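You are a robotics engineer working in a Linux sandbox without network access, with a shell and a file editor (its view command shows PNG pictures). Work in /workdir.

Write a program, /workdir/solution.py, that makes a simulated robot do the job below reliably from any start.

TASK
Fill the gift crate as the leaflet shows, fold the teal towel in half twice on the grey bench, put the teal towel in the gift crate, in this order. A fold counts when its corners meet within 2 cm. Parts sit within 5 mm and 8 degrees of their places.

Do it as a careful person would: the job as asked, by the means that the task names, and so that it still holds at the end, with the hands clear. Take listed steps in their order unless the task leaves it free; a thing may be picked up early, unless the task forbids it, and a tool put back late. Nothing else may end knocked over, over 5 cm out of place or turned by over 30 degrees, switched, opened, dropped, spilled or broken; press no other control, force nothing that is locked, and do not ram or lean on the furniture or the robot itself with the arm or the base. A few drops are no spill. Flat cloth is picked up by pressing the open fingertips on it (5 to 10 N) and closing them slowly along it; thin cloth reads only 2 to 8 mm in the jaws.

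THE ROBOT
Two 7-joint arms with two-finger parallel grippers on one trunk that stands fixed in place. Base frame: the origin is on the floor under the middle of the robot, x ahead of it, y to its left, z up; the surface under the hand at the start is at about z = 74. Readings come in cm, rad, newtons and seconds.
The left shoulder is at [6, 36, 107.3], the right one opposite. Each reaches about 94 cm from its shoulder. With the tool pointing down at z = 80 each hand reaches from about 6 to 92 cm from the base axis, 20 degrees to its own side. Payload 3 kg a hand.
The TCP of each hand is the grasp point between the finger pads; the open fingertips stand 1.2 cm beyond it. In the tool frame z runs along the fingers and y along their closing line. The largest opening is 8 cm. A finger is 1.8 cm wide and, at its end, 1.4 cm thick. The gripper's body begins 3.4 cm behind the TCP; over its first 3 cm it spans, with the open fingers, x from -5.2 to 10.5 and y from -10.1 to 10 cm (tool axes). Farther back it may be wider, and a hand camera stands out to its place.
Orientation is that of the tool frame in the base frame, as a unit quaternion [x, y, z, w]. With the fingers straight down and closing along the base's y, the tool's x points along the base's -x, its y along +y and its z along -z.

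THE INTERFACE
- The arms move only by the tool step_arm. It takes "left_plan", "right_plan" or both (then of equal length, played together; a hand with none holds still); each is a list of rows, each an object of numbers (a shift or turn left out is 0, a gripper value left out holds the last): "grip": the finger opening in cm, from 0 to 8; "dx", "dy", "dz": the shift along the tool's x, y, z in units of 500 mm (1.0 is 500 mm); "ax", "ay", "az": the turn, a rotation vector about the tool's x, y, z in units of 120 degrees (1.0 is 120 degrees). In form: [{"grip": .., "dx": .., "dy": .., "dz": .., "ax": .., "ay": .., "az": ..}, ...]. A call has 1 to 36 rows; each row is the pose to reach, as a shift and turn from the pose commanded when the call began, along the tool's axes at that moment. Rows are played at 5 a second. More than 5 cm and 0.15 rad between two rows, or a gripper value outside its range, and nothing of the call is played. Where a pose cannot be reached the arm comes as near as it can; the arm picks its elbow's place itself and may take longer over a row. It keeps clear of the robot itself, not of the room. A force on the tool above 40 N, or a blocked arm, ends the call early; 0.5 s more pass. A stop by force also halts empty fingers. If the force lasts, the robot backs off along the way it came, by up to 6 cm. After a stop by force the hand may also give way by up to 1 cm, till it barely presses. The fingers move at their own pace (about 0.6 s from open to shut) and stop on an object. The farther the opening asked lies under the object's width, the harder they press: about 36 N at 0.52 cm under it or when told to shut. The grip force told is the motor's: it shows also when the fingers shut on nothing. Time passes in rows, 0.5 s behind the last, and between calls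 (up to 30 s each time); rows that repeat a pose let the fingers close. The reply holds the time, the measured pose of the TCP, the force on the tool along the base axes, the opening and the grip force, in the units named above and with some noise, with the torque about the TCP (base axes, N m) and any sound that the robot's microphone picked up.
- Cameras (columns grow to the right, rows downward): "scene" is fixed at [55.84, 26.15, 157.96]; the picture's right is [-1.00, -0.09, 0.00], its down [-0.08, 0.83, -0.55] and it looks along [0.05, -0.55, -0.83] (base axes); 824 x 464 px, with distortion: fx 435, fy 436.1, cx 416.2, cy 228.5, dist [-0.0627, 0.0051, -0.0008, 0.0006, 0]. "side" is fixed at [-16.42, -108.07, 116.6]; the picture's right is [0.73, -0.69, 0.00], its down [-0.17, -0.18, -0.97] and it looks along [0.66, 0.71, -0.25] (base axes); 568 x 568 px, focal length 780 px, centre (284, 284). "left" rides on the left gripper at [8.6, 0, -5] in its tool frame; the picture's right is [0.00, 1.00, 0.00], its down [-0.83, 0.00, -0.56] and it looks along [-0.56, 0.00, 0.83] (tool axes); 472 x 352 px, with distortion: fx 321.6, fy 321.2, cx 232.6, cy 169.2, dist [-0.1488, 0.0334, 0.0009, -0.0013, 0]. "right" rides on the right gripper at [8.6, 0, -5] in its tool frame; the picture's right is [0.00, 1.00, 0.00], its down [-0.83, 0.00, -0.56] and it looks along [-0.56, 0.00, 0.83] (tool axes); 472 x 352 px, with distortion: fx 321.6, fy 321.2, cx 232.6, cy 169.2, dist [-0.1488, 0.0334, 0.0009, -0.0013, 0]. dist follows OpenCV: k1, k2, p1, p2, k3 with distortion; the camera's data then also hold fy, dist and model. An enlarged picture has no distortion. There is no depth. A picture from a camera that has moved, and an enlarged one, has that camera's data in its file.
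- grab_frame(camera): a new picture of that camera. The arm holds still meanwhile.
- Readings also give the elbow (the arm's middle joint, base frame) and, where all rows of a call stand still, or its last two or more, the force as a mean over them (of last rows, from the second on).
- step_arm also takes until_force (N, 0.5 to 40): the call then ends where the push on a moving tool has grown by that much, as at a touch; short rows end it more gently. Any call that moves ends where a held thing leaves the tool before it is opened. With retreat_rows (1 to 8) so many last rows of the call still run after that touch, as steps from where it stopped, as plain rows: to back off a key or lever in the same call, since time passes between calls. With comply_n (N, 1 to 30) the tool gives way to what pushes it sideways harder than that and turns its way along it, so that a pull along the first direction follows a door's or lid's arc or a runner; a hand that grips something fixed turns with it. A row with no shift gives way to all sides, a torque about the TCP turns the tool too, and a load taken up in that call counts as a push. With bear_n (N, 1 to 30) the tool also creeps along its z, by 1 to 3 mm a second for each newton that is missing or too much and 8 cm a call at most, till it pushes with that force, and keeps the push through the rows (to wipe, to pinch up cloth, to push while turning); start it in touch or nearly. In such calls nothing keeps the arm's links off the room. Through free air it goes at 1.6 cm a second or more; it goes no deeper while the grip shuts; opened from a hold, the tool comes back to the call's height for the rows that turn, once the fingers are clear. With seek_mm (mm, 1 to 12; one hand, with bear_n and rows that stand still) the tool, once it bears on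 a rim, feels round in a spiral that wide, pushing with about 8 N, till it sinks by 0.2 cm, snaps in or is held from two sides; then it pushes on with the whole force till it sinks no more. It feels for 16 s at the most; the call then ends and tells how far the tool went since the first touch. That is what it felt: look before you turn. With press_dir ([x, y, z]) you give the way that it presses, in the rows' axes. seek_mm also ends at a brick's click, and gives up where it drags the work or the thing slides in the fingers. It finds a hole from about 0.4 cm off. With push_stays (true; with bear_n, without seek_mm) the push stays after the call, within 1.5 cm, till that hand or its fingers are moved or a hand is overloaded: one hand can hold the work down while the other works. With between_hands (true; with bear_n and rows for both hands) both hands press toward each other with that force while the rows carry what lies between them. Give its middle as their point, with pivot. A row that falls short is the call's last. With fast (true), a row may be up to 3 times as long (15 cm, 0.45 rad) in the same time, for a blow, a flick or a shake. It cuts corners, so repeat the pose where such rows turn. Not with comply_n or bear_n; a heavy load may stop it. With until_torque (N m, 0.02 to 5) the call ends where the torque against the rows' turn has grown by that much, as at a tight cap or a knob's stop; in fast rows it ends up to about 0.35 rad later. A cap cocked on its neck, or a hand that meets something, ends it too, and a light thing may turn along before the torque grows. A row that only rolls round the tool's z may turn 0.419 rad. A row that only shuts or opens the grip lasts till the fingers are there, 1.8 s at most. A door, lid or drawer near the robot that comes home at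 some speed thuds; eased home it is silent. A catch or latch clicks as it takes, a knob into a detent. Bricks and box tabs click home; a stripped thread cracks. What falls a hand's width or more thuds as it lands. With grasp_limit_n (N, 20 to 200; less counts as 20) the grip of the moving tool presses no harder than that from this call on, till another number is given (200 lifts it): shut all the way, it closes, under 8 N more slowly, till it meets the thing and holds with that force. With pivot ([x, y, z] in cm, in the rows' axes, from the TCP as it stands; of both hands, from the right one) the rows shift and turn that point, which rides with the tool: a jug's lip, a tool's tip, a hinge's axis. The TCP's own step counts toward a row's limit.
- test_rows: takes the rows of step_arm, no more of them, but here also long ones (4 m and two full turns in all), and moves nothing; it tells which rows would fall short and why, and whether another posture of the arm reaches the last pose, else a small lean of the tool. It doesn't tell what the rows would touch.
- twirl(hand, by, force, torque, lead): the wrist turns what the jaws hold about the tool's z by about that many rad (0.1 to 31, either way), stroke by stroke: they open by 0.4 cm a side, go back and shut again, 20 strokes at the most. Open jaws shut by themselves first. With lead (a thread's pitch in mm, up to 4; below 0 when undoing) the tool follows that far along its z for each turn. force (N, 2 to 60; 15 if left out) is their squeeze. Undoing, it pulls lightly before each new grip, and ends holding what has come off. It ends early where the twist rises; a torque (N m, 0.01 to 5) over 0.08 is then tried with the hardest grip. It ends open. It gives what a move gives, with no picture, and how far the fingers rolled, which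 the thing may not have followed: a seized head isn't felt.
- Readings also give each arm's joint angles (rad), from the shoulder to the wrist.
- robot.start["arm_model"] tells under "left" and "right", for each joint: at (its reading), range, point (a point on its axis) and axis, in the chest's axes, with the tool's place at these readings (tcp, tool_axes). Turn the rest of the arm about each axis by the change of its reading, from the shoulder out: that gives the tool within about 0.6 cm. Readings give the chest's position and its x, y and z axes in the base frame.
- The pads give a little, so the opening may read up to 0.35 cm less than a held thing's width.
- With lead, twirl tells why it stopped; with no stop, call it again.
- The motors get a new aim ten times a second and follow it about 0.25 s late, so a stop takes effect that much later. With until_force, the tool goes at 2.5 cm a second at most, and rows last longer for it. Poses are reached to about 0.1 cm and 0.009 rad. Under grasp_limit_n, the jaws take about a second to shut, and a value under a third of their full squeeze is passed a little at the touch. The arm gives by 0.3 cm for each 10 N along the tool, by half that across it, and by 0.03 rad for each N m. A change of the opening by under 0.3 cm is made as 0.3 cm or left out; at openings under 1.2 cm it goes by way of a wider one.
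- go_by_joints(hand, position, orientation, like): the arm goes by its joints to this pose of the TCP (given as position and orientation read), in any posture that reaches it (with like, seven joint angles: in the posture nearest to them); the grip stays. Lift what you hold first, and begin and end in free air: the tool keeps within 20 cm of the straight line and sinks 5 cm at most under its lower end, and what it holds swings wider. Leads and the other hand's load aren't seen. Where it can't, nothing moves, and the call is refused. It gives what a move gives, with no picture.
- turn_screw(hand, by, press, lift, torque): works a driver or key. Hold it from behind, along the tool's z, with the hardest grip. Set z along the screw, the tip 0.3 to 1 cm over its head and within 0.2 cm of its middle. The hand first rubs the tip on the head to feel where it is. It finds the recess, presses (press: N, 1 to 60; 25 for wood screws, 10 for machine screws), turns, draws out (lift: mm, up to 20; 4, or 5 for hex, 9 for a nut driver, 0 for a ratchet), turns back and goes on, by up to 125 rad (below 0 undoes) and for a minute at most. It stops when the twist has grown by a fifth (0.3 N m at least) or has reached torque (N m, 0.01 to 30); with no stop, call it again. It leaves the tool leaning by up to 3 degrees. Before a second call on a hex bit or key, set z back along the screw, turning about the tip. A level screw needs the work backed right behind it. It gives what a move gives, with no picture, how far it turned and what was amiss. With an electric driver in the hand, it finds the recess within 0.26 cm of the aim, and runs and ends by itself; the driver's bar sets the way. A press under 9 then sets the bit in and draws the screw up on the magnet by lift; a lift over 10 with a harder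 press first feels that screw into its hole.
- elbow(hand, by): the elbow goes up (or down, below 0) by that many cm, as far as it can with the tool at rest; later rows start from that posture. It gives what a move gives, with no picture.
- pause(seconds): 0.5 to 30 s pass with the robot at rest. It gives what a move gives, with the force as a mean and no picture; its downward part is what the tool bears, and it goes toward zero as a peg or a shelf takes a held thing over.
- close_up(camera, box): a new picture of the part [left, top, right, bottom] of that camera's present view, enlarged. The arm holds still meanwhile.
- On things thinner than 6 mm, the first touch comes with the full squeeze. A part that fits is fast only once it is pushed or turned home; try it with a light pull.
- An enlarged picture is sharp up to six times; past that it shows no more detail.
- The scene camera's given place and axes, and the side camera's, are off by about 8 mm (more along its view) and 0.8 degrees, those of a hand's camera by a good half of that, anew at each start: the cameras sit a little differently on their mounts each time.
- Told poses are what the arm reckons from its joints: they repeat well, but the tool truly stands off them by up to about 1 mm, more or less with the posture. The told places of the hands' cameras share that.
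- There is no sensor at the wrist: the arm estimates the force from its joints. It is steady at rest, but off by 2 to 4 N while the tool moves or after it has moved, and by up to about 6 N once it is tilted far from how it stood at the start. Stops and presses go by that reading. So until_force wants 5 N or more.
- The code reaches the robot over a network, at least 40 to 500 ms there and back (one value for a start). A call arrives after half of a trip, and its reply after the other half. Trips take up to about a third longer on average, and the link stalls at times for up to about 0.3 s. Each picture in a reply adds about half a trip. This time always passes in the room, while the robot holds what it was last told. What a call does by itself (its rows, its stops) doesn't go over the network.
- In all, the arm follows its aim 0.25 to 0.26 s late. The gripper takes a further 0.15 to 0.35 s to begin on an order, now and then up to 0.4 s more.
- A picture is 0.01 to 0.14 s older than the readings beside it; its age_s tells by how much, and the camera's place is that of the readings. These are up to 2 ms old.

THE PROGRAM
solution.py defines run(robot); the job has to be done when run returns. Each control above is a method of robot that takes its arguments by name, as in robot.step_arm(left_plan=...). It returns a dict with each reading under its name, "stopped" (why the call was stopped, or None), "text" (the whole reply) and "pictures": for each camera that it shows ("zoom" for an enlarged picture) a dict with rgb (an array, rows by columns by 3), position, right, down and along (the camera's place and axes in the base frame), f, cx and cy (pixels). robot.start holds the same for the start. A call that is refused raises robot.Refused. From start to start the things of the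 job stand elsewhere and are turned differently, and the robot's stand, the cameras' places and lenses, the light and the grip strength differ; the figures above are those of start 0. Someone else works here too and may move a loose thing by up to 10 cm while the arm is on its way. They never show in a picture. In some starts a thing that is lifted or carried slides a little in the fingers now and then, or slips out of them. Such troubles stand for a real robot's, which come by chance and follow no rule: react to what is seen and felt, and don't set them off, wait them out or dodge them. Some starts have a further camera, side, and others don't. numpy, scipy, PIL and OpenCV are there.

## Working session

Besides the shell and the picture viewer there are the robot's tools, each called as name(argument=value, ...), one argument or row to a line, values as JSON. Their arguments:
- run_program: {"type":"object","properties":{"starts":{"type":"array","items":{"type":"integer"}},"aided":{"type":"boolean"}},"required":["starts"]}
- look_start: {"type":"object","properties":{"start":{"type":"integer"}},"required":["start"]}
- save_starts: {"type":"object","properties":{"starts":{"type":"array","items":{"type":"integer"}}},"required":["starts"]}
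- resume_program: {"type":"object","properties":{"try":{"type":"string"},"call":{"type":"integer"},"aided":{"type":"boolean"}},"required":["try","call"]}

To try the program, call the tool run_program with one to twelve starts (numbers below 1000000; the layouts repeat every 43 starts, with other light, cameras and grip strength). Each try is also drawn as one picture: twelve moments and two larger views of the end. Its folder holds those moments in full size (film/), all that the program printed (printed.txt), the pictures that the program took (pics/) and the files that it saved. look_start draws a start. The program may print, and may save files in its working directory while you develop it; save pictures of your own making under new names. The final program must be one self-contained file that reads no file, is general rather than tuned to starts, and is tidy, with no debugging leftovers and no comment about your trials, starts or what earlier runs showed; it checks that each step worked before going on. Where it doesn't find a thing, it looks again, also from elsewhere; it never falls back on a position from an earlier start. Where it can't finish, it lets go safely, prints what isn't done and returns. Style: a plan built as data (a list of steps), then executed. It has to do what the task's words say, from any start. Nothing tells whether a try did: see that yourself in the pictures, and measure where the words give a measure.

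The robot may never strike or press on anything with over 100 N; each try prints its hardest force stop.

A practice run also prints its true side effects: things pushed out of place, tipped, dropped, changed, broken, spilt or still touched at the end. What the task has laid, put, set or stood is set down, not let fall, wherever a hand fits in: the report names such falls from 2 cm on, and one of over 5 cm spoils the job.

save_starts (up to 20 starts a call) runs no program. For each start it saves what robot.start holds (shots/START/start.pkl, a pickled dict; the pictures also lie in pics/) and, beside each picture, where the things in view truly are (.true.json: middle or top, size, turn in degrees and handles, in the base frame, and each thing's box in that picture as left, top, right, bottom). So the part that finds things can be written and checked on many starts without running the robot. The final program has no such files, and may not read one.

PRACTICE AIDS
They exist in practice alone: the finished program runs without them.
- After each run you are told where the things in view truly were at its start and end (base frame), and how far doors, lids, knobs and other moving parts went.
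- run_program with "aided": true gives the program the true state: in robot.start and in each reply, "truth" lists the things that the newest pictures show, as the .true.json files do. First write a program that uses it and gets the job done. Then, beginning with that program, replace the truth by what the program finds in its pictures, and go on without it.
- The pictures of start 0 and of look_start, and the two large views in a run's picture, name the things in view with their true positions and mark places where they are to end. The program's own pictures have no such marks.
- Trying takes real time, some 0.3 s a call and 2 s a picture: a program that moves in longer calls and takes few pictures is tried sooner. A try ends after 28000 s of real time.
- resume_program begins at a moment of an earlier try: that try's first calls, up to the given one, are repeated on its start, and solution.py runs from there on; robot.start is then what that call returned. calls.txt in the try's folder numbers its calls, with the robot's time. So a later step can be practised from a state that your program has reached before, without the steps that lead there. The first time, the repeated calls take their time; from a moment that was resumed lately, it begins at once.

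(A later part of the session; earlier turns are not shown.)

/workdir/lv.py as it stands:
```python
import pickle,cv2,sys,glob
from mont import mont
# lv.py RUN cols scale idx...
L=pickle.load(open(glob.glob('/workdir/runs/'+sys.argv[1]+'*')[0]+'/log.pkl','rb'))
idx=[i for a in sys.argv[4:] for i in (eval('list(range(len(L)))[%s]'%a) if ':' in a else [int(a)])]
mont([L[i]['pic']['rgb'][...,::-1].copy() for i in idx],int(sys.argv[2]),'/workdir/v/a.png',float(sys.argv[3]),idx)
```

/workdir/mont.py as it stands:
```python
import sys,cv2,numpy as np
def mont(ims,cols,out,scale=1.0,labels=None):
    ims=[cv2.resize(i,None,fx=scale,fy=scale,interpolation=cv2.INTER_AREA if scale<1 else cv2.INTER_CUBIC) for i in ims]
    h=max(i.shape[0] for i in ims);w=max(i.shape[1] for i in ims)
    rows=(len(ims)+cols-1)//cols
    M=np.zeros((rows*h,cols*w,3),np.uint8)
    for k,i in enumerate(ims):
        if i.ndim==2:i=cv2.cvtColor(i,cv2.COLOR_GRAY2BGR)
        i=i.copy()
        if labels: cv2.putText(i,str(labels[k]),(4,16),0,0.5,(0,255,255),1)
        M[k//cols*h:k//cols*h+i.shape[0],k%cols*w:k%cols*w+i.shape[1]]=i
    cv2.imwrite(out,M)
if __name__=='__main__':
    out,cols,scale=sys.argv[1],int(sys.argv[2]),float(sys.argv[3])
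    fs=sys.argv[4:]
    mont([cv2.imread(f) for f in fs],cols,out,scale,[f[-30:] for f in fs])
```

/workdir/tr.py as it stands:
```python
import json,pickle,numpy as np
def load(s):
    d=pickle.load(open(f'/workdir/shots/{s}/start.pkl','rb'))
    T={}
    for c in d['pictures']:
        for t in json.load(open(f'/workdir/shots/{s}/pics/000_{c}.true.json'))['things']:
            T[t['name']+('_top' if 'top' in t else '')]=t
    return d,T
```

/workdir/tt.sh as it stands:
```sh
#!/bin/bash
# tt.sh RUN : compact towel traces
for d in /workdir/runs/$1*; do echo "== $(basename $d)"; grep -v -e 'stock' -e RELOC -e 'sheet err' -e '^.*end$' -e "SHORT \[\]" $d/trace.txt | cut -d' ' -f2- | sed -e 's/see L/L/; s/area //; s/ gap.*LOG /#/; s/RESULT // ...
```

```bash
cd /workdir && cat src/e_pack.py
```

```text
# ---------------------------------------------------------------- planning grasps

Grip = namedtuple("Grip", "width holds costs")                  # holds: tool poses in the part's frame
Station = namedtuple("Station", "frames costs extra_opening")   # poses that the part may have
Move = namedtuple("Move", "cost width hold start goal direct", defaults=[None] * 5)
PICK_PLAY, RELEASE_PLAY = 1.2, 0.7          # how much wider than the part the fingers open
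DROPS = (0.0, 0.4, 0.8, 1.15)               # where the fingers do not fit, the pocket guides the last bit
MOST_LEAN = 62.0


class Relief:
    """The heights of the things on the bench, widened by several margins."""

    CELL, SPAN, MARGINS = 0.15, 51.0, (1, 3, 6, 40)

    def __init__(self, world, but, aside=-12):
        bodies, centre = [*world.bodies(but), world.leaflet()], apply(world.bench(), (0, aside, 0))
        self.corner = centre[:2] - self.SPAN
        steps = np.arange(0, 2 * self.SPAN, self.CELL)
        grid = np.stack(np.meshgrid(steps, steps, [BENCH_Z], indexing="ij"), -1).reshape(-1, 3) + (*self.corner, 0)
        eye = np.append(centre[:2], 1e5)
        rays = unit(grid - eye)
        heights = (eye[2] + cast(bodies, eye, rays)[0] * rays[:, 2]).reshape(len(steps), -1).astype(np.float32)
        kernels = [cv2.getStructuringElement(cv2.MORPH_ELLIPSE, (2 * m + 1, 2 * m + 1)) for m in self.MARGINS]
        self.maps = np.array([cv2.dilate(heights, kernel) for kernel in kernels])

    def gaps(self, points, margin):
        """How high the points are above the map with this number."""
        cells = np.clip((points[..., :2] - self.corner) / self.CELL + 0.5, 0, self.maps.shape[1] - 1).astype(np.int32)
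        return points[..., 2] - self.maps[margin][cells[..., 0], cells[..., 1]]

    def crowding(self, tools, opening):
        """The cost of how near the hand comes to things at the tool poses."""
        skin = hand_skin(opening)
        points, finger = apply_each(tools, skin), skin[:, 2] > -3.39
        near = self.gaps(points, 1)
        blocked = np.minimum(self.gaps(points[:, finger], 0).min(1), near[:, ~finger].min(1)) < -0.02
        return np.where(blocked, np.inf, 1.0 * (near.min(1) < 0.25) + 0.4 * (self.gaps(points, 2).min(1) < 0.55))


def faces_of(part):
    """The pairs of faces that the pads can press: frame (closing along y), width, half sizes, cost."""
    (thick, wide, _), tall = part.half, part.height / 2
    if len(part.solids) > 1:
        return [(pose(UP * 3.3), 3.2, 0.25, 3.1, 0.0), (pose(UP * 8.0), 2.2, 0.25, 0.8, 0.3)]
    middle = pose(UP * tall)
    if part.round:
        faces, end = [(middle, 2 * wide, 0.25, tall, 0.0)], (0.8 * wide, 0.8 * wide)
    else:
        faces, end = [(middle, 2 * wide, thick, tall, 0.25 * (thick > 0.5)),
                      (middle @ pose(axes=about("z", 90)), 2 * thick, wide, tall, 1.0 * (thick < 0.5))], (thick, wide)
    if part.height < 7:
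        faces += [(middle @ pose(axes=about("x", way)), part.height, *end, 0.0) for way in (-90, 90)]
    return faces


@lru_cache(None)
def grips_of(name):
    """All ways to have the part between the pads; deep holds with much contact are cheap."""
    pad = np.array(list(product(np.linspace(-0.9, 0.9, 13), [0], np.linspace(-0.8, TIP, 14))))
    grips = []
    for frame, width, across, along, cost in faces_of(Body(name, PARTS[name].solids)):
        sideways = [u * side for u in (0.35, 0.7, 1.05, 1.35, 2.0) for side in (-1, 1) if u < across + 1.25]
        holds, costs = [], []
        for pitch, u in product(range(-180, 180, 9), [0.0, *sideways]):
            ring = np.array([pose((u, 0, v), tool_axes(0, pitch)) for v in np.arange(along + 0.3, -along - 0.4, -0.3)])
            x, _, z = np.moveaxis(apply_each(ring, pad), -1, 0)
            touch = (np.abs(x) <= across) & (np.abs(z) <= along)
            depth = np.minimum(along - np.where(touch, z, 9).min(1), along + np.where(touch, z, -9).max(1))
            contact = touch.mean(1) / min(1, across / 0.9)
            firm = (contact > 0.08) & (depth > min(0.9, along))
            if PARTS[name].solids[0].round:
                beside = np.abs(z) <= along
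                firm &= (np.where(beside, x, 9).min(1) < -0.5) & (np.where(beside, x, -9).max(1) > 0.5)
            total = cost + 0.5 * np.maximum(3 - depth, 0) ** 2 + 0.15 * np.maximum(4.3 - depth, 0) + 0.4 * abs(u)
            holds.append(frame @ ring[firm])
            costs.append((total + 3 * np.maximum(0.6 - contact, 0))[firm])
        grips.append(Grip(width, np.vstack(holds), np.concatenate(costs)))
    return grips


def posture_costs(world, relief, tools):
    """The cost of leaning, twisting and stretching the arm for the tool poses."""
    hand, costs = world.packer, np.full(tools.shape[:-2], np.inf)
    usable = (-tools[..., 2, 2] > np.cos(np.radians(MOST_LEAN))) & (np.abs(tools[..., 2, 1]) < 0.4)
    tools = tools[usable]
    lean = np.degrees(np.arccos(np.clip(-tools[:, 2, 2], -1, 1)))
    spare = np.minimum(spare_reach(hand, tools), spare_reach(hand, pose(UP * 9) @ tools))
    cost = (lean / 55) ** 2 + lean / 120 + (twist(hand, tools) / 150) ** 2 + np.maximum(2 - spare, 0) / 3
    cost += 5 * np.abs(tools[:, 2, 1])
    for miss in world.misses:
        off = np.abs(tools - miss)
        cost += 2.0 * (off[:, :3, :3].max((1, 2)) < 0.25) * (off[:, :3, 3].max(1) < 2.5)
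    costs[usable] = np.where((spare > 0.6) & (relief.gaps(wrist(hand, tools), 3) > 7.5), cost, np.inf)
    return costs


def cheapest_move(world, relief, part, grips, stations):
    """The hold that serves all the stations best, with the part's pose at the first and the last."""
    best, shape = Move(np.inf), part.at(np.eye(4))
    sway = max(length(station.frames[0, :2, 2]) for station in stations)
    for grip in grips:
        level = np.all([np.abs(grip.holds[:, :3, 1] @ s.frames[:, 2, :3].T).min(1) < 0.4 for s in stations], axis=0)
        holds = grip.holds[level]
        prices = grip.costs[level] + 0.4 * sway * np.abs(holds[:, 2, 3] - part.height / 2)
        tables = [posture_costs(world, relief, s.frames @ holds[:, None]) + s.costs for s in stations]
        bounds = prices + sum(table.min(1) for table in tables)
        skin = hand_skin(grip.width + 0.55)
        skin = skin[(np.abs(skin[:, 1]) < 5) & (skin[:, 2] > -11)]
        order = np.argsort(bounds)
        for batch in np.array_split(order, len(order) // 16 + 1):
            batch = batch[bounds[batch] < best.cost - 0.02]
            if not len(batch):
                break
            fits = shape.distance(apply_each(holds[batch], skin)).min(1) > 0.25
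            totals, choices = np.where(fits | (len(stations) == 1 == len(holds)), prices[batch], np.inf), []
            for station, table in zip(stations, tables):
                costs = table[batch]
                row, column = np.nonzero(costs + totals[:, None] < best.cost)
                opening = min(8.0, grip.width + station.extra_opening)
                costs[row, column] += relief.crowding(station.frames[column] @ holds[batch][row], opening)
                totals = totals + costs.min(1)
                choices.append(station.frames[costs.argmin(1)])
            k = totals.argmin()
            if totals[k] < best.cost:
                best = Move(totals[k], grip.width, holds[batch][k], choices[0][k], choices[-1][k])
    return best


def like_poses(part, frame):
    """The poses in which the part looks the same."""
    if part.round and 1 < tilt_of(frame) < 179:
        level = unit(np.cross(UP, frame[:3, 2]))
        frame = pose(frame[:3, 3], np.column_stack([np.cross(level, frame[:3, 2]), level, frame[:3, 2]]))
    return [frame @ pose(axes=about("z", turn)) for turn in range(0, 360, 15 if part.round else 180)]


def resting_places(world, relief, part):
    """Free spots near the part where it can be set down and taken anew: standing, and lying."""
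    bench = world.bench()
    spots = [apply(bench, (x, y, 0)) for x, y in product((-9, -3, 3), (-42, -36, -30, -24, -18, 18))]
    spots = [spot for spot in spots if relief.gaps(spot, 3) > -0.1]
    spots = sorted(spots, key=lambda spot: length(spot - part.middle) + 30 * (apply(invert(bench), spot)[1] > 0))[:2]
    bay = apply(world.crate.pose, (*BAY.mean(0), CRATE_FLOOR))
    upright = [(standing(spot, spot[2], yaw_of(world.crate.pose) + turn), 1.5)
               for spot, turn in product([*spots, bay], range(0, 360, 30)) if relief.gaps(spot, 3) > -0.1]
    lying = []
    for spot, turn, side in product(spots, (-60, -40, -20, 20, 40, 60), range(4)):
        axes = about("z", azimuth(world.packer, spot) + turn) @ about("y", 90) @ about("z", 90 * side)
        if part.half[0] > 0.5 or side % 2 == 0:
            lying.append((pose(spot + UP * part.half[side % 2], axes) @ pose(-UP * part.height / 2), 9 + abs(abs(turn) - 40) / 20))
    return [Station(np.array([frame for frame, _ in places]),
                    np.array([cost + length(frame[:3, 3] - part.middle) / 40 for frame, cost in places]), PICK_PLAY)
            for places in (upright, lying) if places]


def plan_move(world, relief, part, held=None, may_seat=True):
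    """The part's next move: straight into its place, or to a spot where it can be taken better.

    If it is held already, held is its grip.
    """
    grips = [held] if held else grips_of(part.name)
    here = [] if held else [Station(np.array(like_poses(part, part.pose)), 0.0, PICK_PLAY)]
    seats = like_poses(part, world.seat(part))
    there = Station(np.array([shifted(seat, UP * drop) for drop in DROPS for seat in seats]),
                    1.5 * np.repeat(DROPS, len(seats)), RELEASE_PLAY)
    move = cheapest_move(world, relief, part, grips * may_seat, [*here, there])._replace(direct=True)
    if move.cost > 3:
        last_move = min(cheapest_move(world, relief, part, grips_of(part.name), [there]).cost, 20)
        for spots in resting_places(world, relief, part):
            spots = spots._replace(costs=spots.costs + last_move)
            if move.cost > spots.costs.min() + 0.3:
                detour = cheapest_move(world, relief, part, grips, [*here, spots])._replace(direct=False)
                move = min(move, detour, key=lambda option: option.cost)
    return move


def low_route(world, relief, part, hold, goal):
    """Tool poses that take the held part to above the goal, as low as the things on the way allow."""
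    hand, start = world.packer, world.arms.pose(world.packer)
    load = apply(invert(hold), skin_of(part.name)[0])
    count = max(2, row_count(hand, start, goal, 1.5, ROW_TURN))
    straight = np.array([start, *between(hand, start, goal, count)])
    way = np.append((goal - start)[:2, 3], 0)
    routes = []
    for bulge in (0, -0.2, 0.2, -0.4, 0.4):
        tools = straight.copy()
        tools[:, :3, 3] += np.outer(np.sin(np.linspace(0, np.pi, count + 1)), np.cross(UP, way)) * bulge
        tools[:, 2, 3] += np.maximum(1.8 - relief.gaps(apply_each(tools, load), 2).min(1),
                                     1.0 - relief.gaps(apply_each(tools, hand_skin(8.0)), 2).min(1))
        z = np.maximum.reduce([np.pad(tools[:, 2, 3], 1, "edge")[k:k + count + 1] for k in range(3)])
        tools[:, 2, 3] = np.minimum(np.maximum.accumulate(z), np.maximum.accumulate(z[::-1])[::-1])
        short = np.maximum(0.5 - spare_reach(hand, tools).min(), 0)
        routes.append((tools[:, 2, 3].mean() + 4 * abs(bulge) + 50 * short, tools))
    tools = min(routes, key=lambda route: route[0])[1]
    return [*tools[:-1:2], tools[-1]]


# ---------------------------------------------------------------- filling the crate

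LOOK_HEIGHT = 8.0                           # above the grasp, where the part is in mid picture
POCKET_DEPTH = 2.2


def likeliest(world, part, view, frames):
    """The pose, among many, whose colours the picture bears out best."""
    frames = np.array(frames)
    return frames[Evidence(view, part, world.bodies(part)).score(frames[:, :3, :3], frames[:, :3, 3])[0].argmax()]


def best_fit(world, part, view, starts, weights, pivot=None):
    """Aligns the part from several poses, of which the first is favoured; returns the share and the pose."""
    fits = []
    for start in starts:
        trial = part.at(start)
        share = align(trial, [view], world.bodies(part), weights, (1.0, 0.5, 0.3, 0.2), pivot=pivot)
        fits.append((share - 0.06 * bool(fits), trial.pose))
    return max(fits, key=lambda fit: fit[0])


def pick_up(world, part, move):
    """Takes the part; returns its hold, or None."""
    arms, hand = world.arms, world.packer
    opening, part.pose = min(8.0, move.width + PICK_PLAY), move.start
    tools = [part.pose @ move.hold, move.goal @ move.hold]
    if not arms.travel(hand, shifted(tools[0], UP * LOOK_HEIGHT), opening):
        world.misses.append(tools[0])
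        return None
    just_found, world.just_found = world.just_found is part, None
    if not world.confirm(part, [world.look(hand)]) and not just_found:
        world.locate(part)
        return None
    tools[0] = part.pose @ move.hold
    way = [tools[0], shifted(tools[0], UP * 6), shifted(tools[1], UP * 6), tools[1]]
    for tool, frames in zip(tools, (way[:1], way)):
        if not arms.can_reach({hand: frames}):
            world.misses.append(tool)
            return None
    back = unit(UP - tools[0][2, 1] * tools[0][:3, 1])
    if not arms.move(hand, shifted(tools[0], back * 5)):
        arms.move(hand, tools[0], shift=1.0, until_force=10)
    if length((arms.pose(hand) - tools[0])[:3, 3]) < 0.5:
        arms.grip(hand, 0)
        if abs(arms.width(hand) - move.width) < 0.5:
            return invert(part.pose) @ pose(arms.pose(hand)[:3, 3], tools[0][:3, :3])
    world.misses.append(tools[0])
    let_go(world, opening)
    world.locate(part)
    return None


def let_go(world, opening):
    arms, hand = world.arms, world.packer
    tool = arms.pose(hand)
    back = unit(UP - tool[2, 1] * tool[:3, 1])
    arms.grip(hand, min(8.0, opening))
    arms.move(hand, shifted(tool, back * 3), shifted(tool, back * 3 + UP * 6), shift=2.0)


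def measure_hold(world, part, hold, view):
    """The hold after the part may have slid or tipped in the fingers."""
    tool = world.arms.pose(world.packer)
    expected, axes = tool @ invert(hold), np.kron(np.eye(2), tool[:3, :3])

    def tipped(pitch, roll, slide):
        return tool @ pose(axes=about("y", pitch) @ about("x", roll)) @ invert(tool) @ shifted(expected, -UP * slide)

    def weights(*spread):
        return axes @ np.diag(np.array(spread) ** -2.0) @ axes.T

    share, frame = best_fit(world, part, view, [expected], weights(0.2, 0.05, 0.4, 0.01, 0.02, 0.005), tool[:3, 3])
    guess = likeliest(world, part, view, [tipped(*change) for change in product(
        range(-24, 25, 6), range(-15, 16, 5), np.arange(0, 3.3, 0.4))])
    starts = [guess] + [tipped(pitch, roll, 0.6) for pitch, roll in ((0, 0), (-12, 0), (12, 0), (0, -9), (0, 9))]
    loose = best_fit(world, part, view, starts, weights(0.3, 0.15, 0.6, 0.08, 0.08, 0.01), tool[:3, 3])
    if loose[0] > max(share + 0.04, 0.5):
        share, frame = loose
    part.pose = frame if share > 0.4 else expected
    return invert(part.pose) @ tool


def bring(world, relief, part, move, hold):
    """Carries the part to its goal and lowers it there. Returns the move as made, or None if the part is lost."""
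    arms, hand, tries = world.arms, world.packer, 0

    def landing():
        goal = move.goal
        if move.direct:
            goal = min(like_poses(part, world.seat(part)), key=lambda seat: length((seat - move.goal)[:3, 0]))
        return goal @ hold

    def held():
        part.pose = arms.pose(hand) @ invert(hold)
        return arms.width(hand) > min(move.width - 1.3, 1.5)

    for _ in range(6):
        route = low_route(world, relief, part, hold, landing())
        route.append(at_height(landing(), max(route[-1][2, 3], landing()[2, 3] + 2.3 + POCKET_DEPTH * move.direct)))
        rise = min(route[0][2, 3], arms.pose(hand)[2, 3] + 4)
        stopped = arms.move(hand, at_height(arms.pose(hand), rise), shift=1.5) or arms.move(hand, *route, shift=3.2)
        if not held():
            return None
        view, planned = world.look(hand), move.hold
        hold = measure_hold(world, part, hold, view)
        replan = np.abs(hold - planned)[:3, :3].max() > 0.1 or length((hold - planned)[:3, 3]) > 1.0 or tries == 2
        if move.direct and not stopped and not world.follow_crate([view]) and not tries:
            world.relocate_crate(hand)
            relief, replan, tries = Relief(world, part), True, 1
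        if replan:
            grip = Grip(round(arms.width(hand) + 0.1, 1), hold[None], np.zeros(1))
            change = plan_move(world, relief, part, grip, tries < 2)
            move, tries = (move._replace(hold=hold) if change.hold is None else change), tries + (tries == 2)
        if replan or stopped:
            continue
        drop = (move.goal[2, 3] - world.seat(part)[2, 3]) * move.direct
        arms.move(hand, at_height(landing(), arms.pose(hand)[2, 3]))
        arms.move(hand, shifted(landing(), UP * (drop if drop > 0.1 else -1.0)), shift=0.5, until_force=8)
        if held() and move.direct and 1.45 < arms.pose(hand)[2, 3] - landing()[2, 3] < 2.6:
            arms.call("step_arm", **{hand + "_plan": [{}] * 3}, bear_n=10, seek_mm=4,
                      press_dir=(-arms.pose(hand)[2, :3]).tolist())
        if not held():
            return None
        if not move.direct or arms.pose(hand)[2, 3] - landing()[2, 3] < 1.45:
            return move
        tries += 1
    arms.move(hand, shifted(arms.pose(hand), -UP * 8), shift=0.5, until_force=8)
    return None


def came_to_rest(world, part, move):
    """Looks whether the part that was just let go stays where it was put."""
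    view = world.look(world.packer)
    part.pose = world.seat(part) if move.direct else move.goal
    if move.direct:
        higher = likeliest(world, part, view, [shifted(part.pose, UP * z) for z in np.arange(0, 3, 0.2)])
        _, frame = best_fit(world, part, view, [part.pose, higher], freedom(part.pose, 0.1, 0.4, turn=0.05))
        if frame[2, 3] > part.pose[2, 3] + 0.6:
            return False
    if not world.confirm(part, [view]):
        return False
    world.note(part)
    return move.direct == (part.name in world.packed)


def pack(world, name):
    """Moves the part until it is seen in its place."""
    part, world.misses = world.parts[name], []
    for _ in range(12):
        if name in world.packed:
            return
        relief = Relief(world, part)
        move = plan_move(world, relief, part)
        if move.hold is None:
            raise Failed(f"the {name} cannot be taken where it lies")
        hold = pick_up(world, part, move)
        if hold is not None:
            made = bring(world, relief, part, move, hold)
            let_go(world, move.width + (PICK_PLAY if made and not made.direct else RELEASE_PLAY))
            if not made or not came_to_rest(world, part, made):
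                world.locate(part)
    raise Failed(f"the {name} does not go into its place")


def check_packing(world):
    """Looks at the filled crate from three sides and puts right what does not sit in its place."""
    for _ in range(3):
        views = world.look_around(world.packer, apply(world.crate.pose, (10, 0, 4)), 30, (-65, 0, 65), -10)
        if not world.follow_crate(views):
            world.relocate_crate(world.packer)
            continue
        for part in world.parts.values():
            seen = part.at(part.pose)
            if world.settle(seen, views) < 0.35 or not world.is_seated(seen):
                world.locate(part)
        if len(world.packed) == len(PARTS):
            return
        for name in PARTS:
            pack(world, name)
    raise Failed("the parts do not all sit in their places")
```

```bash
cd /workdir && ./tt.sh 069_start8 . 95 4500; ./tt.sh 069_start3 . 95 2000
```

```text
== 069_start8
R V 4.0 1.0;L1 202 13.34 23.31#14;site 18. 31. 0 front 53.83 -18.63 -0.1 True True;L1 203 13.28 23.33#17;chose -10.2 -1 -1 1.0 l -1 18 6 179 r 1 24 0 179 ;pinch l 0.68 75.46 0 0 -69 r 1.21 75.76 6 6 66;stretch 16.1 26.9;L1 409 24.97 27.89#18;chose -10.2 -1 -1 1.0 l -1 18 0 179 r 1 24 0 179 ;pinch l 0.81 75.45 0 0 -80 r 1.1 75.5 0 0 54;stretch 25.2 28.5;L1 403 25.31 27.79#19;chose -10.3 -1 -1 1.0 l -1 18 0 179 r 1 24 0 179 ;pinch l 0.68 75.93 0 0 -79 r 0.88 76.13 0 0 54;stretch 26.2 30.3;L1 412 22.29 32.49#20;chose -9.5 -1 -1 1.0 l -1 18 0 179 r 1 24 0 179 ;pinch l 0.75 75.82 0 0 -74 r 0.92 75.97 0 0 62;stretch 27.6 31.2;L1 419 21.57 33.79#21;chose -10.2 -1 -1 1.0 l -1 18 0 179 r 1 24 0 179 ;pinch l 0.88 75.44 0 0 -79 r 1.17 75.66 0 0 59;stretch 28.7 31.3;L1 410 20.64 34.04#22;chose -13.6 -1 -1 1.0 l -1 18 0 179 r 1 24 0 179 ;pinch l 0.73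 75.57 0 0 -80 r 1.1 75.68 0 0 57;stretch 29.0 31.9;L1 414 20.29 35.35#23;chose -12.8 -1 -1 1.0 l -1 18 0 179 r 1 24 0 179 ;pinch l 0.88 75.74 0 0 -80 r 1.1 75.65 0 0 60;stretch 30.8 33.3;L1 405 19.73 36.68#25;chose -12.5 -1 -1 1.0 l -1 18 0 179 r 1 24 -6 179 ;chose 0.7 None l 1 18 0 179 ;pinch l 0.92 75.91 0 0 -52; hung;L1 240 12.9 29.11#26;chose -12.3 -1 -1 1.0 l -1 18 0 179 r 1 24 0 179 ;pinch l 0.68 75.8 6 0 -156 r 0.92 75.83 0 18 -32; elbow r; q3 r 0.7 carry st ey-30 tw73;stretch 25.3 28.1; q3 r 0.3 carry st ey-27 tw59; q3 r 0.7 st ey-36 tw64; q3 r 0.9 see_towel st ey-35 tw64; q3 r 0.0 see_towel go ey-30 tw64;L1 620 28.09 30.02#27;chose -8.1 -1 -1 1.0 l -1 18 0 179 r 1 24 0 179 ;pinch l 0.77 75.46 0 0 -81 r 0.75 75.47 0 0 53;stretch 25.2 26.9;L1 633 28.76 31.16#28;chose -8.9 -1 -1 1.0 l -1 18 0 179 r 1 24 0 179 ;pinch l 0.73 75.48 0 0 -77 r 0.44 75.47 0 0 60;stretch 29.3 31.9; elbow r;L1 636 28.98 31.51#29;chose -8.4 -1 -1 1.0 l -1 18 0 179 r 1 24 0 179 ;pinch l 0.77 75.45 0 0 -79 r 0.62 75.46 0 0 60;stretch 29.8 32.6;L1 641 29.27 30.48#31;chose -10.8 -1 -1 1.0 l -1 18 0 179 r 1 24 0 179 ;pinch l 0.79 75.47 0 0 -88 r 0.75 75.5 0 0 45;stretch 23.6 26.0;L1 640 28.52 31.72#32;chose -7.9 -1 -1 1.0 l -1 18 0 179 r 1 24 0 179 ;pinch l 0.77 75.46 0 0 -71 r 0.64 75.54 0 -6 69;stretch 30.3 33.5;L1 619 29.32 30.4 #34;chose -11.8 -1 -1 1.0 l -1 18 0 179 r 1 24 0 179 ;pinch l 0.64 75.47 0 0 -112 r 0.75 75.48 0 0 27;stretch 29.9 33.9;L1 516 27.57 32.77#35;chose -6.2 -1.84 8.2 l 1 18 0 179 r -1 24 0 179 ;chose 0.7 None l 1 18 0 179 ;pinch l 0.95 75.47 0 0 -22; hung;L1 408 17.09 32.13#36;chose -13.3 -1 -1 1.0 l -1 18 0 179 r 1 24 0 179 ;pinch l 0.88 75.72 6 -6 -149 r 0.33 75.65 0 18 -24;stretch 25.8 26.1; q3 r 0.7 carry st ey-30 tw72; q3 r 0.3 carry st ey-27 tw59; q3 r 0.7 st ey-35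 tw63; elbow r; q3 r 0.0 see_towel go ey-30 tw63;L1 514 26.48 27.54#37;chose -13.2 -1 -1 1.0 l -1 18 0 179 r 1 24 -6 179 ;pinch l 0.77 75.48 0 0 -98 r 0.42 75.46 0 0 44;stretch 31.5 34.5;L1 295 14.06 33.95#38;chose -13.0 -1 1 1.0 l 1 18 0 179 r -1 24 0 179 ;pinch l 0.86 75.98 0 0 -57 r 0.81 76.12 0 0 77;stretch 22.2 24.7;L1 314 14.3 31.41#39;chose -15.7 -1 1 1.0 l 1 18 0 179 r -1 24 0 179 ;pinch l 0.64 75.42 0 0 -57 r 0.62 75.53 0 0 80;stretch 28.6 35.1;L1 332 18.11 34.68#40;chose -11.7 -1 -1 1.0 l -1 18 0 179 r 1 24 0 179 ;pinch l 0.53 75.48 0 0 -85 r 0.48 75.47 0 0 54;stretch 30.1 36.0;L1 337 19.55 34.81#41;chose -12.5 -1 -1 1.0 l -1 18 0 179 r 1 24 0 179 ;pinch l 0.44 75.48 0 0 -84 r 0.46 75.48 0 0 55;stretch 30.1 35.8; still wound l;L1 355 21.32 33.91#42;chose -12.0 -1 -1 1.0 l -1 18 0 179 r 1 24 0 179 ;pinch l 0.48 75.54 0 0 -88 r 0.44 75.6 0 0 47;stretch 28.8 35.9; still wound l;L1 299 14.51 34.18#43;chose -12.3 -1 1 1.0 l 1 18 0 179 r -1 24 0 179 ;chose 0.7 None l -1 18 0 179 ;pinch l 0.88 75.67 0 0 -24; hung; q3 l 0.7 st ey35 tw-65; q3 l 0.0 go ey31 tw-65;

== 069_start3
R V 4.0 1.0;L1 206 15.13 22.42#14;site 23. 40. -0 front 41.48 -25.15 1.3 True True;L1 205 15.13 22.35#17;chose -13.3 -1 1 1.0 l 1 12 0 181 r -1 24 0 181 ;pinch l 0.49 76.12 0 0 -37 r 0.76 75.88 0 0 84;stretch 17.0 22.1;L1 632 28.9 29.46#18;chose -19.2 -1 1 6.0 l 1 12 0 181 r -1 24 0 181 ;pinch l 0.32 75.51 0 0 -132 r 0.48 75.52 0 0 -9; elbow r;stretch 23.5 22.9;L1 837 29.71 29.94#19;chose 3.2 far 3 l -1 24 0 2 r 1 12 6 2 drag 8;L1 836 29.65 29.87#20;chose 3.0 far 2 l -1 24 0 1 r 1 18 12 1 drag 9;sight -0.13 -0.18;pinch l 0.41 75.52 0 0 -74 r 0.62 75.47 0 0 54;sight 0.42 0.37;drift 0.25;L2 431 15.22 30.84#25;
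```

```bash
cd /workdir && cat tv.py | head -40; python tv.py 069_start8 7 230
```

```text
"""tv.py RUN [cols] [size] [indices]: top-down maps of the towel views"""
import sys,glob
from ds import *
def topdown(e,cen,size=240,span=60):
    v=e['view']; g=(np.arange(size)-size/2)*span/size
    X=np.stack(np.broadcast_arrays(cen[0]-g[:,None],cen[1]-g[None,:],74.5),-1)
    px=v.project(X); im=cv2.remap(bgr(e),px[...,0].astype(np.float32),px[...,1].astype(np.float32),cv2.INTER_LINEAR)
    im=np.clip(im.astype(float)*150/np.median(bgr(e)),0,255).astype(np.uint8)
    to=lambda p:(int((cen[1]-p[1])*size/span+size/2),int((cen[0]-p[0])*size/span+size/2))
    t=e['T'].get('teal towel')
    for i,c in enumerate(t['own_corners']): cv2.circle(im,to(c),3,(0,0,255) if c[2]<74.6 else (0,255,255),-1)
    for p in e.get('pins',[]): cv2.drawMarker(im,to(p),(255,0,255),cv2.MARKER_CROSS,8,2)
    return im
if __name__=='__main__':
    ims=[];lab=[]
    for run in sys.argv[1].split(','):
        L=log(run); cams=views(L)
        for h in HANDS: cams[h].mount=[e for e in L if e['cam']==h][-1]['mount']
        L2=[(i,e) for i,e in enumerate(L) if 'outline' in e and (len(sys.argv)<5 and ('pins' in e or e['layers']>1) or str(i) in sys.argv[4:])]
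        for i,e in L2:
            e['view']=View(e['pic'],cams[e['cam']],e['tool'],e['w'])
            ims.append(topdown(e,(e['outline'].max(0)+e['outline'].min(0))/2,int(sys.argv[3]),44)); lab.append('%s:%d'%(run.split('start')[1],i))
    mont(ims,int(sys.argv[2]),'/workdir/v/a.png',1,lab)
```

View /workdir/v/a.png

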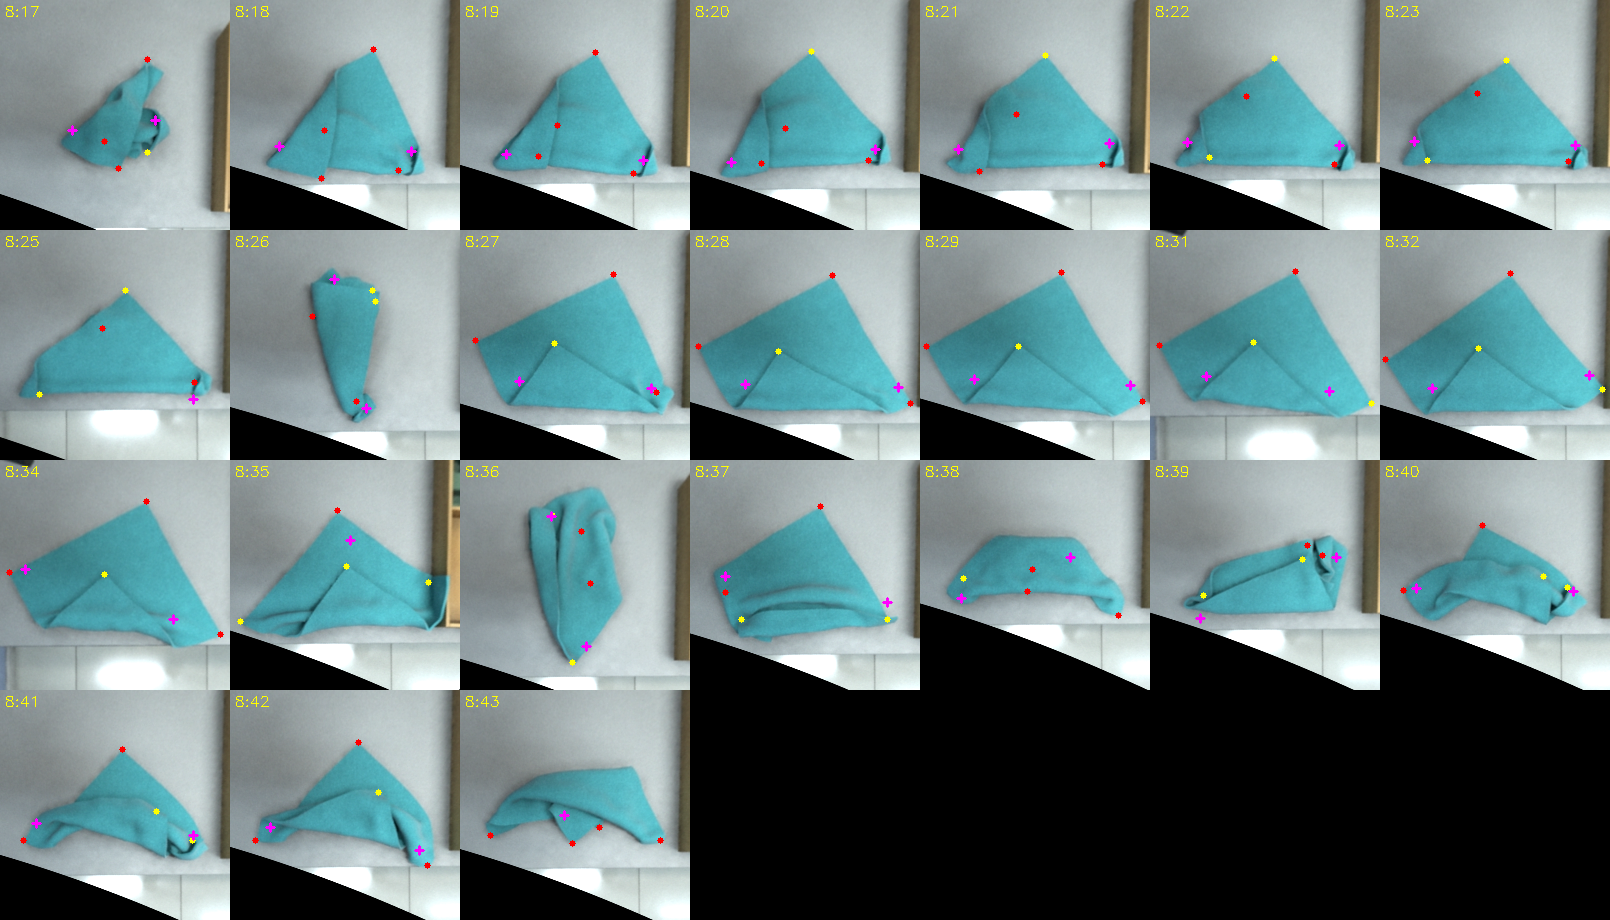

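```bash
cd /workdir && grep -n "def shove" -A22 dev/lab.py; cat mock.py | head -150; cat mk.sh; cat off.py
```

```text
37:def shove(w,h,p,yaw,turn,shift,layers):
38-    a=w.arms; T=lambda s,z:pose(lifted(p+s*np.array(shift),z+TIP),tool_axes(yaw+s*turn))
39-    a.travel(h,T(0,5),8); a.move(h,T(0,.5*layers+.3),shift=1.)
40-    a.play({h:[(T(0,.5*layers+.3),8)]*4+[(T(s,.5*layers+.3),8) for s in np.linspace(0,1,24)]},bear_n=7)
41-    a.move(h,shifted(a.pose(h),UP*6)); w.towel_spot=p+shift
"""Kinematic mock: python mock.py start [drop spec]"""
import sys,time,numpy as np,cv2,pickle
import solution as S
from solution import *
from ds import true_bodies,NAMES
from tr import load
COL={'red':(170,40,40),'pink':(200,130,170),'purple':(90,50,150),'blue':(50,110,170),'green':(25,95,55),'insert':(75,105,78),'yellow':(190,175,60),'cap':(190,170,115),'wood':(180,145,100),'orange':(190,100,45),'white':(215,215,215),'black':(35,35,35),'holder':(105,105,108),'bench':(165,165,165),'hand':(45,45,45),'teal':(50,150,150)}
class Mock:
    class Refused(Exception): pass
    def __init__(s,n,falls={}):
        st,T=load(n); s.start=st; s.B=true_bodies(T); s.falls=dict(falls); s.t=0; s.held=None; s.calls=0; s.pics=[]
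        A=Arms(s); s.P={h:A.pose(h) for h in HANDS}; s.W={h:8. for h in HANDS}; s.pic0=st['pictures']['left']; s.rng=np.random.default_rng(n)
        c=np.array(T['teal towel']['centre'][:2]); s.cloth=c+np.array([[-4,11],[-7,2],[-5,-6],[-1,-9],[4,-4],[10,-8],[12,-6],[6,3]]); s.stage=0; s.nip={}; s.pin={}
    def reply(s,stopped=None,text=''):
        s.calls+=1; r=dict(stopped=stopped,text=text,time=s.t,pictures={})
        for h in HANDS: r.update({h+'_position':s.P[h][:3,3].tolist(),h+'_orientation':Rotation.from_matrix(s.P[h][:3,:3]).as_quat().tolist(),h+'_width':s.W[h],h+'_wrist_force':(unit((s.P[other(h)]-s.P[h])[:3,3])*max(0,length((s.P['left']-s.P['right'])[:3,3])-25.3)*3*(len(s.nip)==2)).tolist(),h+'_elbow':0,h+'_joint angles':[0]*7})
        return r
    def goal(s,base,row): return base@pose(np.array([row.get(k,0) for k in('dx','dy','dz')])*50,spin(np.array([row.get(k,0) for k in('ax','ay','az')])*np.radians(120)))
    def test_rows(s,**k):
        for h in HANDS:
            for row in k.get(h+'_plan',[]):
                assert len(k[h+'_plan'])<=36,len(k[h+'_plan'])
                if spare_reach(h,s.goal(s.P[h],row))<0: return {'rows that would fall short':1,'text':''}
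        return {}
    def go_by_joints(s,**k): raise s.Refused('no')
    def elbow(s,**k): raise s.Refused('no')
    def pause(s,seconds): return s.reply()
    def step_arm(s,**k):
        for h in HANDS:
            base=s.P[h]; rows=k.get(h+'_plan',[]); assert len(rows)<=36
            for row in rows:
                g=s.goal(base,row); d=invert(s.P[h])@g; s.t+=.2
                assert length(d[:3,3])<5 and length(spin_vector(d[:3,:3]))<.15,(length(d[:3,3]),length(spin_vector(d[:3,:3])))
                if spare_reach(h,g)<0: return s.reply(None,'out of reach')
                if h in s.nip and g[2,3]>83: s.before=np.mean([s.P[q][:2,3] for q in s.nip if q==h],0); s.before=s.before-(s.before-np.mean([s.P[q][:2,3] for q in s.nip],0))@np.outer(unit(g[:2,0]),unit(g[:2,0]))
                s.P[h]=g
                if 'grip' in row:
                    w=row['grip']
                    if h in s.nip:
                        if w>1: del s.nip[h]; s.last=getattr(s,'last',{}); s.last[h]=g[:2,3]; s.let=True
                        else: w=s.W[h]
                    elif w<.1 and g[2,3]<78.5 and cv2.pointPolygonTest(s.cloth.astype(np.float32),tuple(g[:2,3].astype(float)),True)>-3: s.nip[h]=1; s.pin[h]=g[:2,3]; w=[.5,.5,.5,.9,1.5][min(s.stage,4)]; s.last={}
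                    s.low=getattr(s,'low',{})
                    if s.held and s.held[0]==h:
                        if w>s.W[h]: s.release()
                        else: w=s.W[h]
                    elif w<.1:
                        for n in PARTS:
                            b=s.B[n]; y=np.arange(-4,4,.02); m=max((b.distance(apply(g,np.c_[y*0+x,y,y*0+z]))<0).sum() for x in np.arange(-.88,.9,.22) for z in(-.5,.3,1.18))*.02
                            if m and b.distance(g[:3,3])<1.6: s.held=(h,b,invert(g)@b.pose); w=m; s.t0=s.t
                    s.W[h]=w
                pts=apply(g,hand_skin(round(s.W[h],1)))
                for b in s.B.values():
                    if b.distance(g[:3,3])<15 and not(s.held and b is s.held[1]) and b.distance(pts).min()<-.1: print('   HIT hand',b.name,round(b.distance(pts).min(),2))
                if s.held and s.held[0]==h:
                    b=s.held[1]; b.pose=g@s.held[2]
                    if s.falls.get(b.name) and s.t-s.t0>2: s.fall(b); s.W[h]=0; return s.reply('the held thing left the tool')
                    if k.get('until_force'):
                        c=s.B['gift crate']; seat=c.pose@pose(PARTS[b.name].seat); low=apply(b.pose,skin_of(b.name)[0])[:,2].min()
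                        floor=seat[2,3] if length((seat-b.pose)[:2,3])<.5 else 74.6 if c.distance(np.append(b.pose[:2,3],74.3))<0 else 74
                        if low<floor: s.P[h]=shifted(g,UP*(floor-low)); b.pose=s.P[h]@s.held[2]; return s.reply('force')
        if getattr(s,'let',0) and not s.nip:
            s.let=False; s.before=getattr(s,'before',np.zeros(2)); s.stage+=1; L=list(s.last.values()); m=np.mean(L,0); h=list(s.last)[0]; y=unit(s.P[h][:2,1]); d=y*np.sign(y@(m-s.before)); n=normal_of(d)
            deep,wide,off=[(22,29.7,0),(29.7,29.7,0),(13.8,29.7,0),(15.5,13.8,0),(15.5,13.8,0)][min(s.stage,5)-1]
            s.cloth=np.array([m+d*a+n*b for a,b in((4.5,wide/2),(4.5,-wide/2),(4.5-deep,-wide/2),(4.5-deep,wide/2))]); print('   cloth',s.stage,s.cloth.mean(0),'t %.0f'%s.t)
        s.t+=.6; return s.reply()
    def fall(s,b):
        s.held=None; x,y,z,yaw,tilt,roll=s.falls.pop(b.name); R=about('z',yaw)@about('y',tilt)@about('z',roll)
        b.pose=pose(apply(s.B['gift crate'].pose,(x,y,0)),R)@pose(-UP*b.height/2); b.pose[2,3]+=74+z-apply(b.pose,skin_of(b.name)[0])[:,2].min(); print('   FALL',b.name)
    def release(s):
        b=s.held[1]; s.held=None; seat=s.B['gift crate'].pose@pose(PARTS[b.name].seat); e=invert(seat)@b.pose
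        print('   release',b.name,e[:3,3].round(2),'tilt %.1f'%tilt_of(e),'t %.0f'%s.t)
        if length(e[:2,3])<.5: b.pose=standing(seat[:3,3],seat[2,3],yaw_of(b.pose))
    def grab_frame(s,camera):
        g=s.P[camera]; R=g[:3,:3]; p={k:s.pic0[k] for k in('f','fy','cx','cy','dist')}
        p.update(position=apply(g,LENS),right=R[:,1],down=R@unit([-.83,0,-.56]),along=R@unit([-.56,0,.83]),rgb=np.full((352,472,3),128,np.uint8))
        v=View(p,Camera(),g,s.W[camera]); px=np.stack(np.meshgrid(np.arange(472),np.arange(352)),-1).reshape(-1,2); rays=v.rays(px); B=list(s.B.values())
        d,c,o=cast(B+[make_hand(s.W[camera],g,.01)],v.position,rays); im=np.zeros((len(c),3))
        for n in np.unique(c): im[c==n]=COL[n]
        X=v.position+rays*d[:,None]
        for i,b in enumerate(B):
            m=np.flatnonzero(o==i); L=apply(invert(b.pose),X[m])
            if not len(m): continue
            im[m]*=(.8+.2*(b.distance(X[m]+UP*.05)>.03))[:,None]
            for r in b.rims:
                q=np.abs(L-r.centre); ins=((np.hypot(q[:,0],q[:,1])<r.half[0]) if r.round else (q[:,:2]<r.half[:2]).all(1))&(q[:,2]<.3); im[m[ins]]*=.7
            if b.name in SEAM: im[m[L[:,2]>b.height-SEAM[b.name]]]+=12
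            elif b.name in PARTS and not b.round: im[m[(L[:,2]>b.height*.55)&(L[:,2]<b.height*.9)&(np.sin(L[:,1]*9)>.5)&(abs(L[:,1])<2.2)]]*=.4
        Y=v.on_level(px,74.3+.5*(s.stage>2))[:,:2]; M=cv2.fillPoly(np.zeros((3000,3000),np.uint8),[np.round((s.cloth+(0,70))*20).astype(np.int32)],1); q=np.clip(np.round((Y+(0,70))*20).astype(int),0,2999); im[(M[q[:,1],q[:,0]]>0)&((c=='bench')|((c=='wood')&(X[:,2]<74.7)))]=(80,150,158)
        p['rgb']=np.clip(cv2.GaussianBlur(im.reshape(352,472,3),(0,0),.6)+s.rng.normal(size=(352,472,3))*2,0,255).astype(np.uint8); s.pics.append(p['rgb'])
        r=s.reply(); r['pictures']={camera:p}; del r['time']; return r
if __name__=='__main__':
    np.set_printoptions(suppress=True,precision=2,linewidth=170)
    m=Mock(int(sys.argv[1]),eval(sys.argv[2]) if len(sys.argv)>2 else {}); t0=time.time()
    old=S.plan_move
    def pm(w,rl,p,*a):
        t=time.time(); mv=r=old(w,rl,p,*a)
        if mv.hold is not None:
            f=lambda F:'tw%d l%d'%(twist(w.packer,F@mv.hold),np.degrees(np.arccos(-(F@mv.hold)[2,2])))
            print(p.name[:8],'c%.1f w%.1f'%(mv.cost,mv.width),'tcp',(mv.hold[:3,3]-UP*p.height),f(mv.start),f(mv.goal),'direct' if mv.direct else 'REST','dz%.1f'%(mv.goal[2,3]-w.seat(p)[2,3]),'%.1fs'%(time.time()-t))
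        return r
    S.plan_move=pm
    try: S.run(m)
    finally: print('calls',m.calls,'pics',len(m.pics),'%.0fs'%(time.time()-t0)); cv2.imwrite('v/m.png',np.hstack(m.pics[-3:])[...,::-1])
#!/bin/bash
# mk.sh LINES start...
n=$1; shift
for s in "$@"; do (mkdir -p /tmp/m$s/v; cd /tmp/m$s; OMP_NUM_THREADS=1 timeout 550 python /workdir/mock.py $s 2>&1 | grep -v cloth | tail -n 3 | cut -c1-200; grep -v -e 'sheet err' -e RESULT -e stock -e sight trace.txt | cut -d' ' -f2- | sed 's/open.*//' | cut -c1-130 | head -$n )  > /tmp/m$s.out & done; wait
for s in "$@"; do echo == $s; cat /tmp/m$s.out; done
"""offline planning: from off import *; w,L=world('040_start4')"""
import sys,pickle,re,numpy as np,subprocess
import solution as S
from solution import *
from mock import Mock
np.set_printoptions(suppress=True,precision=1,linewidth=170)
def world(run):
    subprocess.run(['python','mklab.py',run]); g=dict(vars(S)); exec(open('dev/state.py').read(),g)
    m=Mock(int(run.split('start')[1])); w=g['restore'](m)
    return w,pickle.load(open(f'runs/{run}/log.pkl','rb'))
def rect(points):
    c=cv2.boxPoints(cv2.minAreaRect(points.astype(np.float32))); return c[::1 if cv2.contourArea(c,True)>0 else -1].astype(float)
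```

```bash
cd /workdir && python lv.py 069_start3 3 1.0 20 21 22 23 24 25
```

```text
(no output)
```

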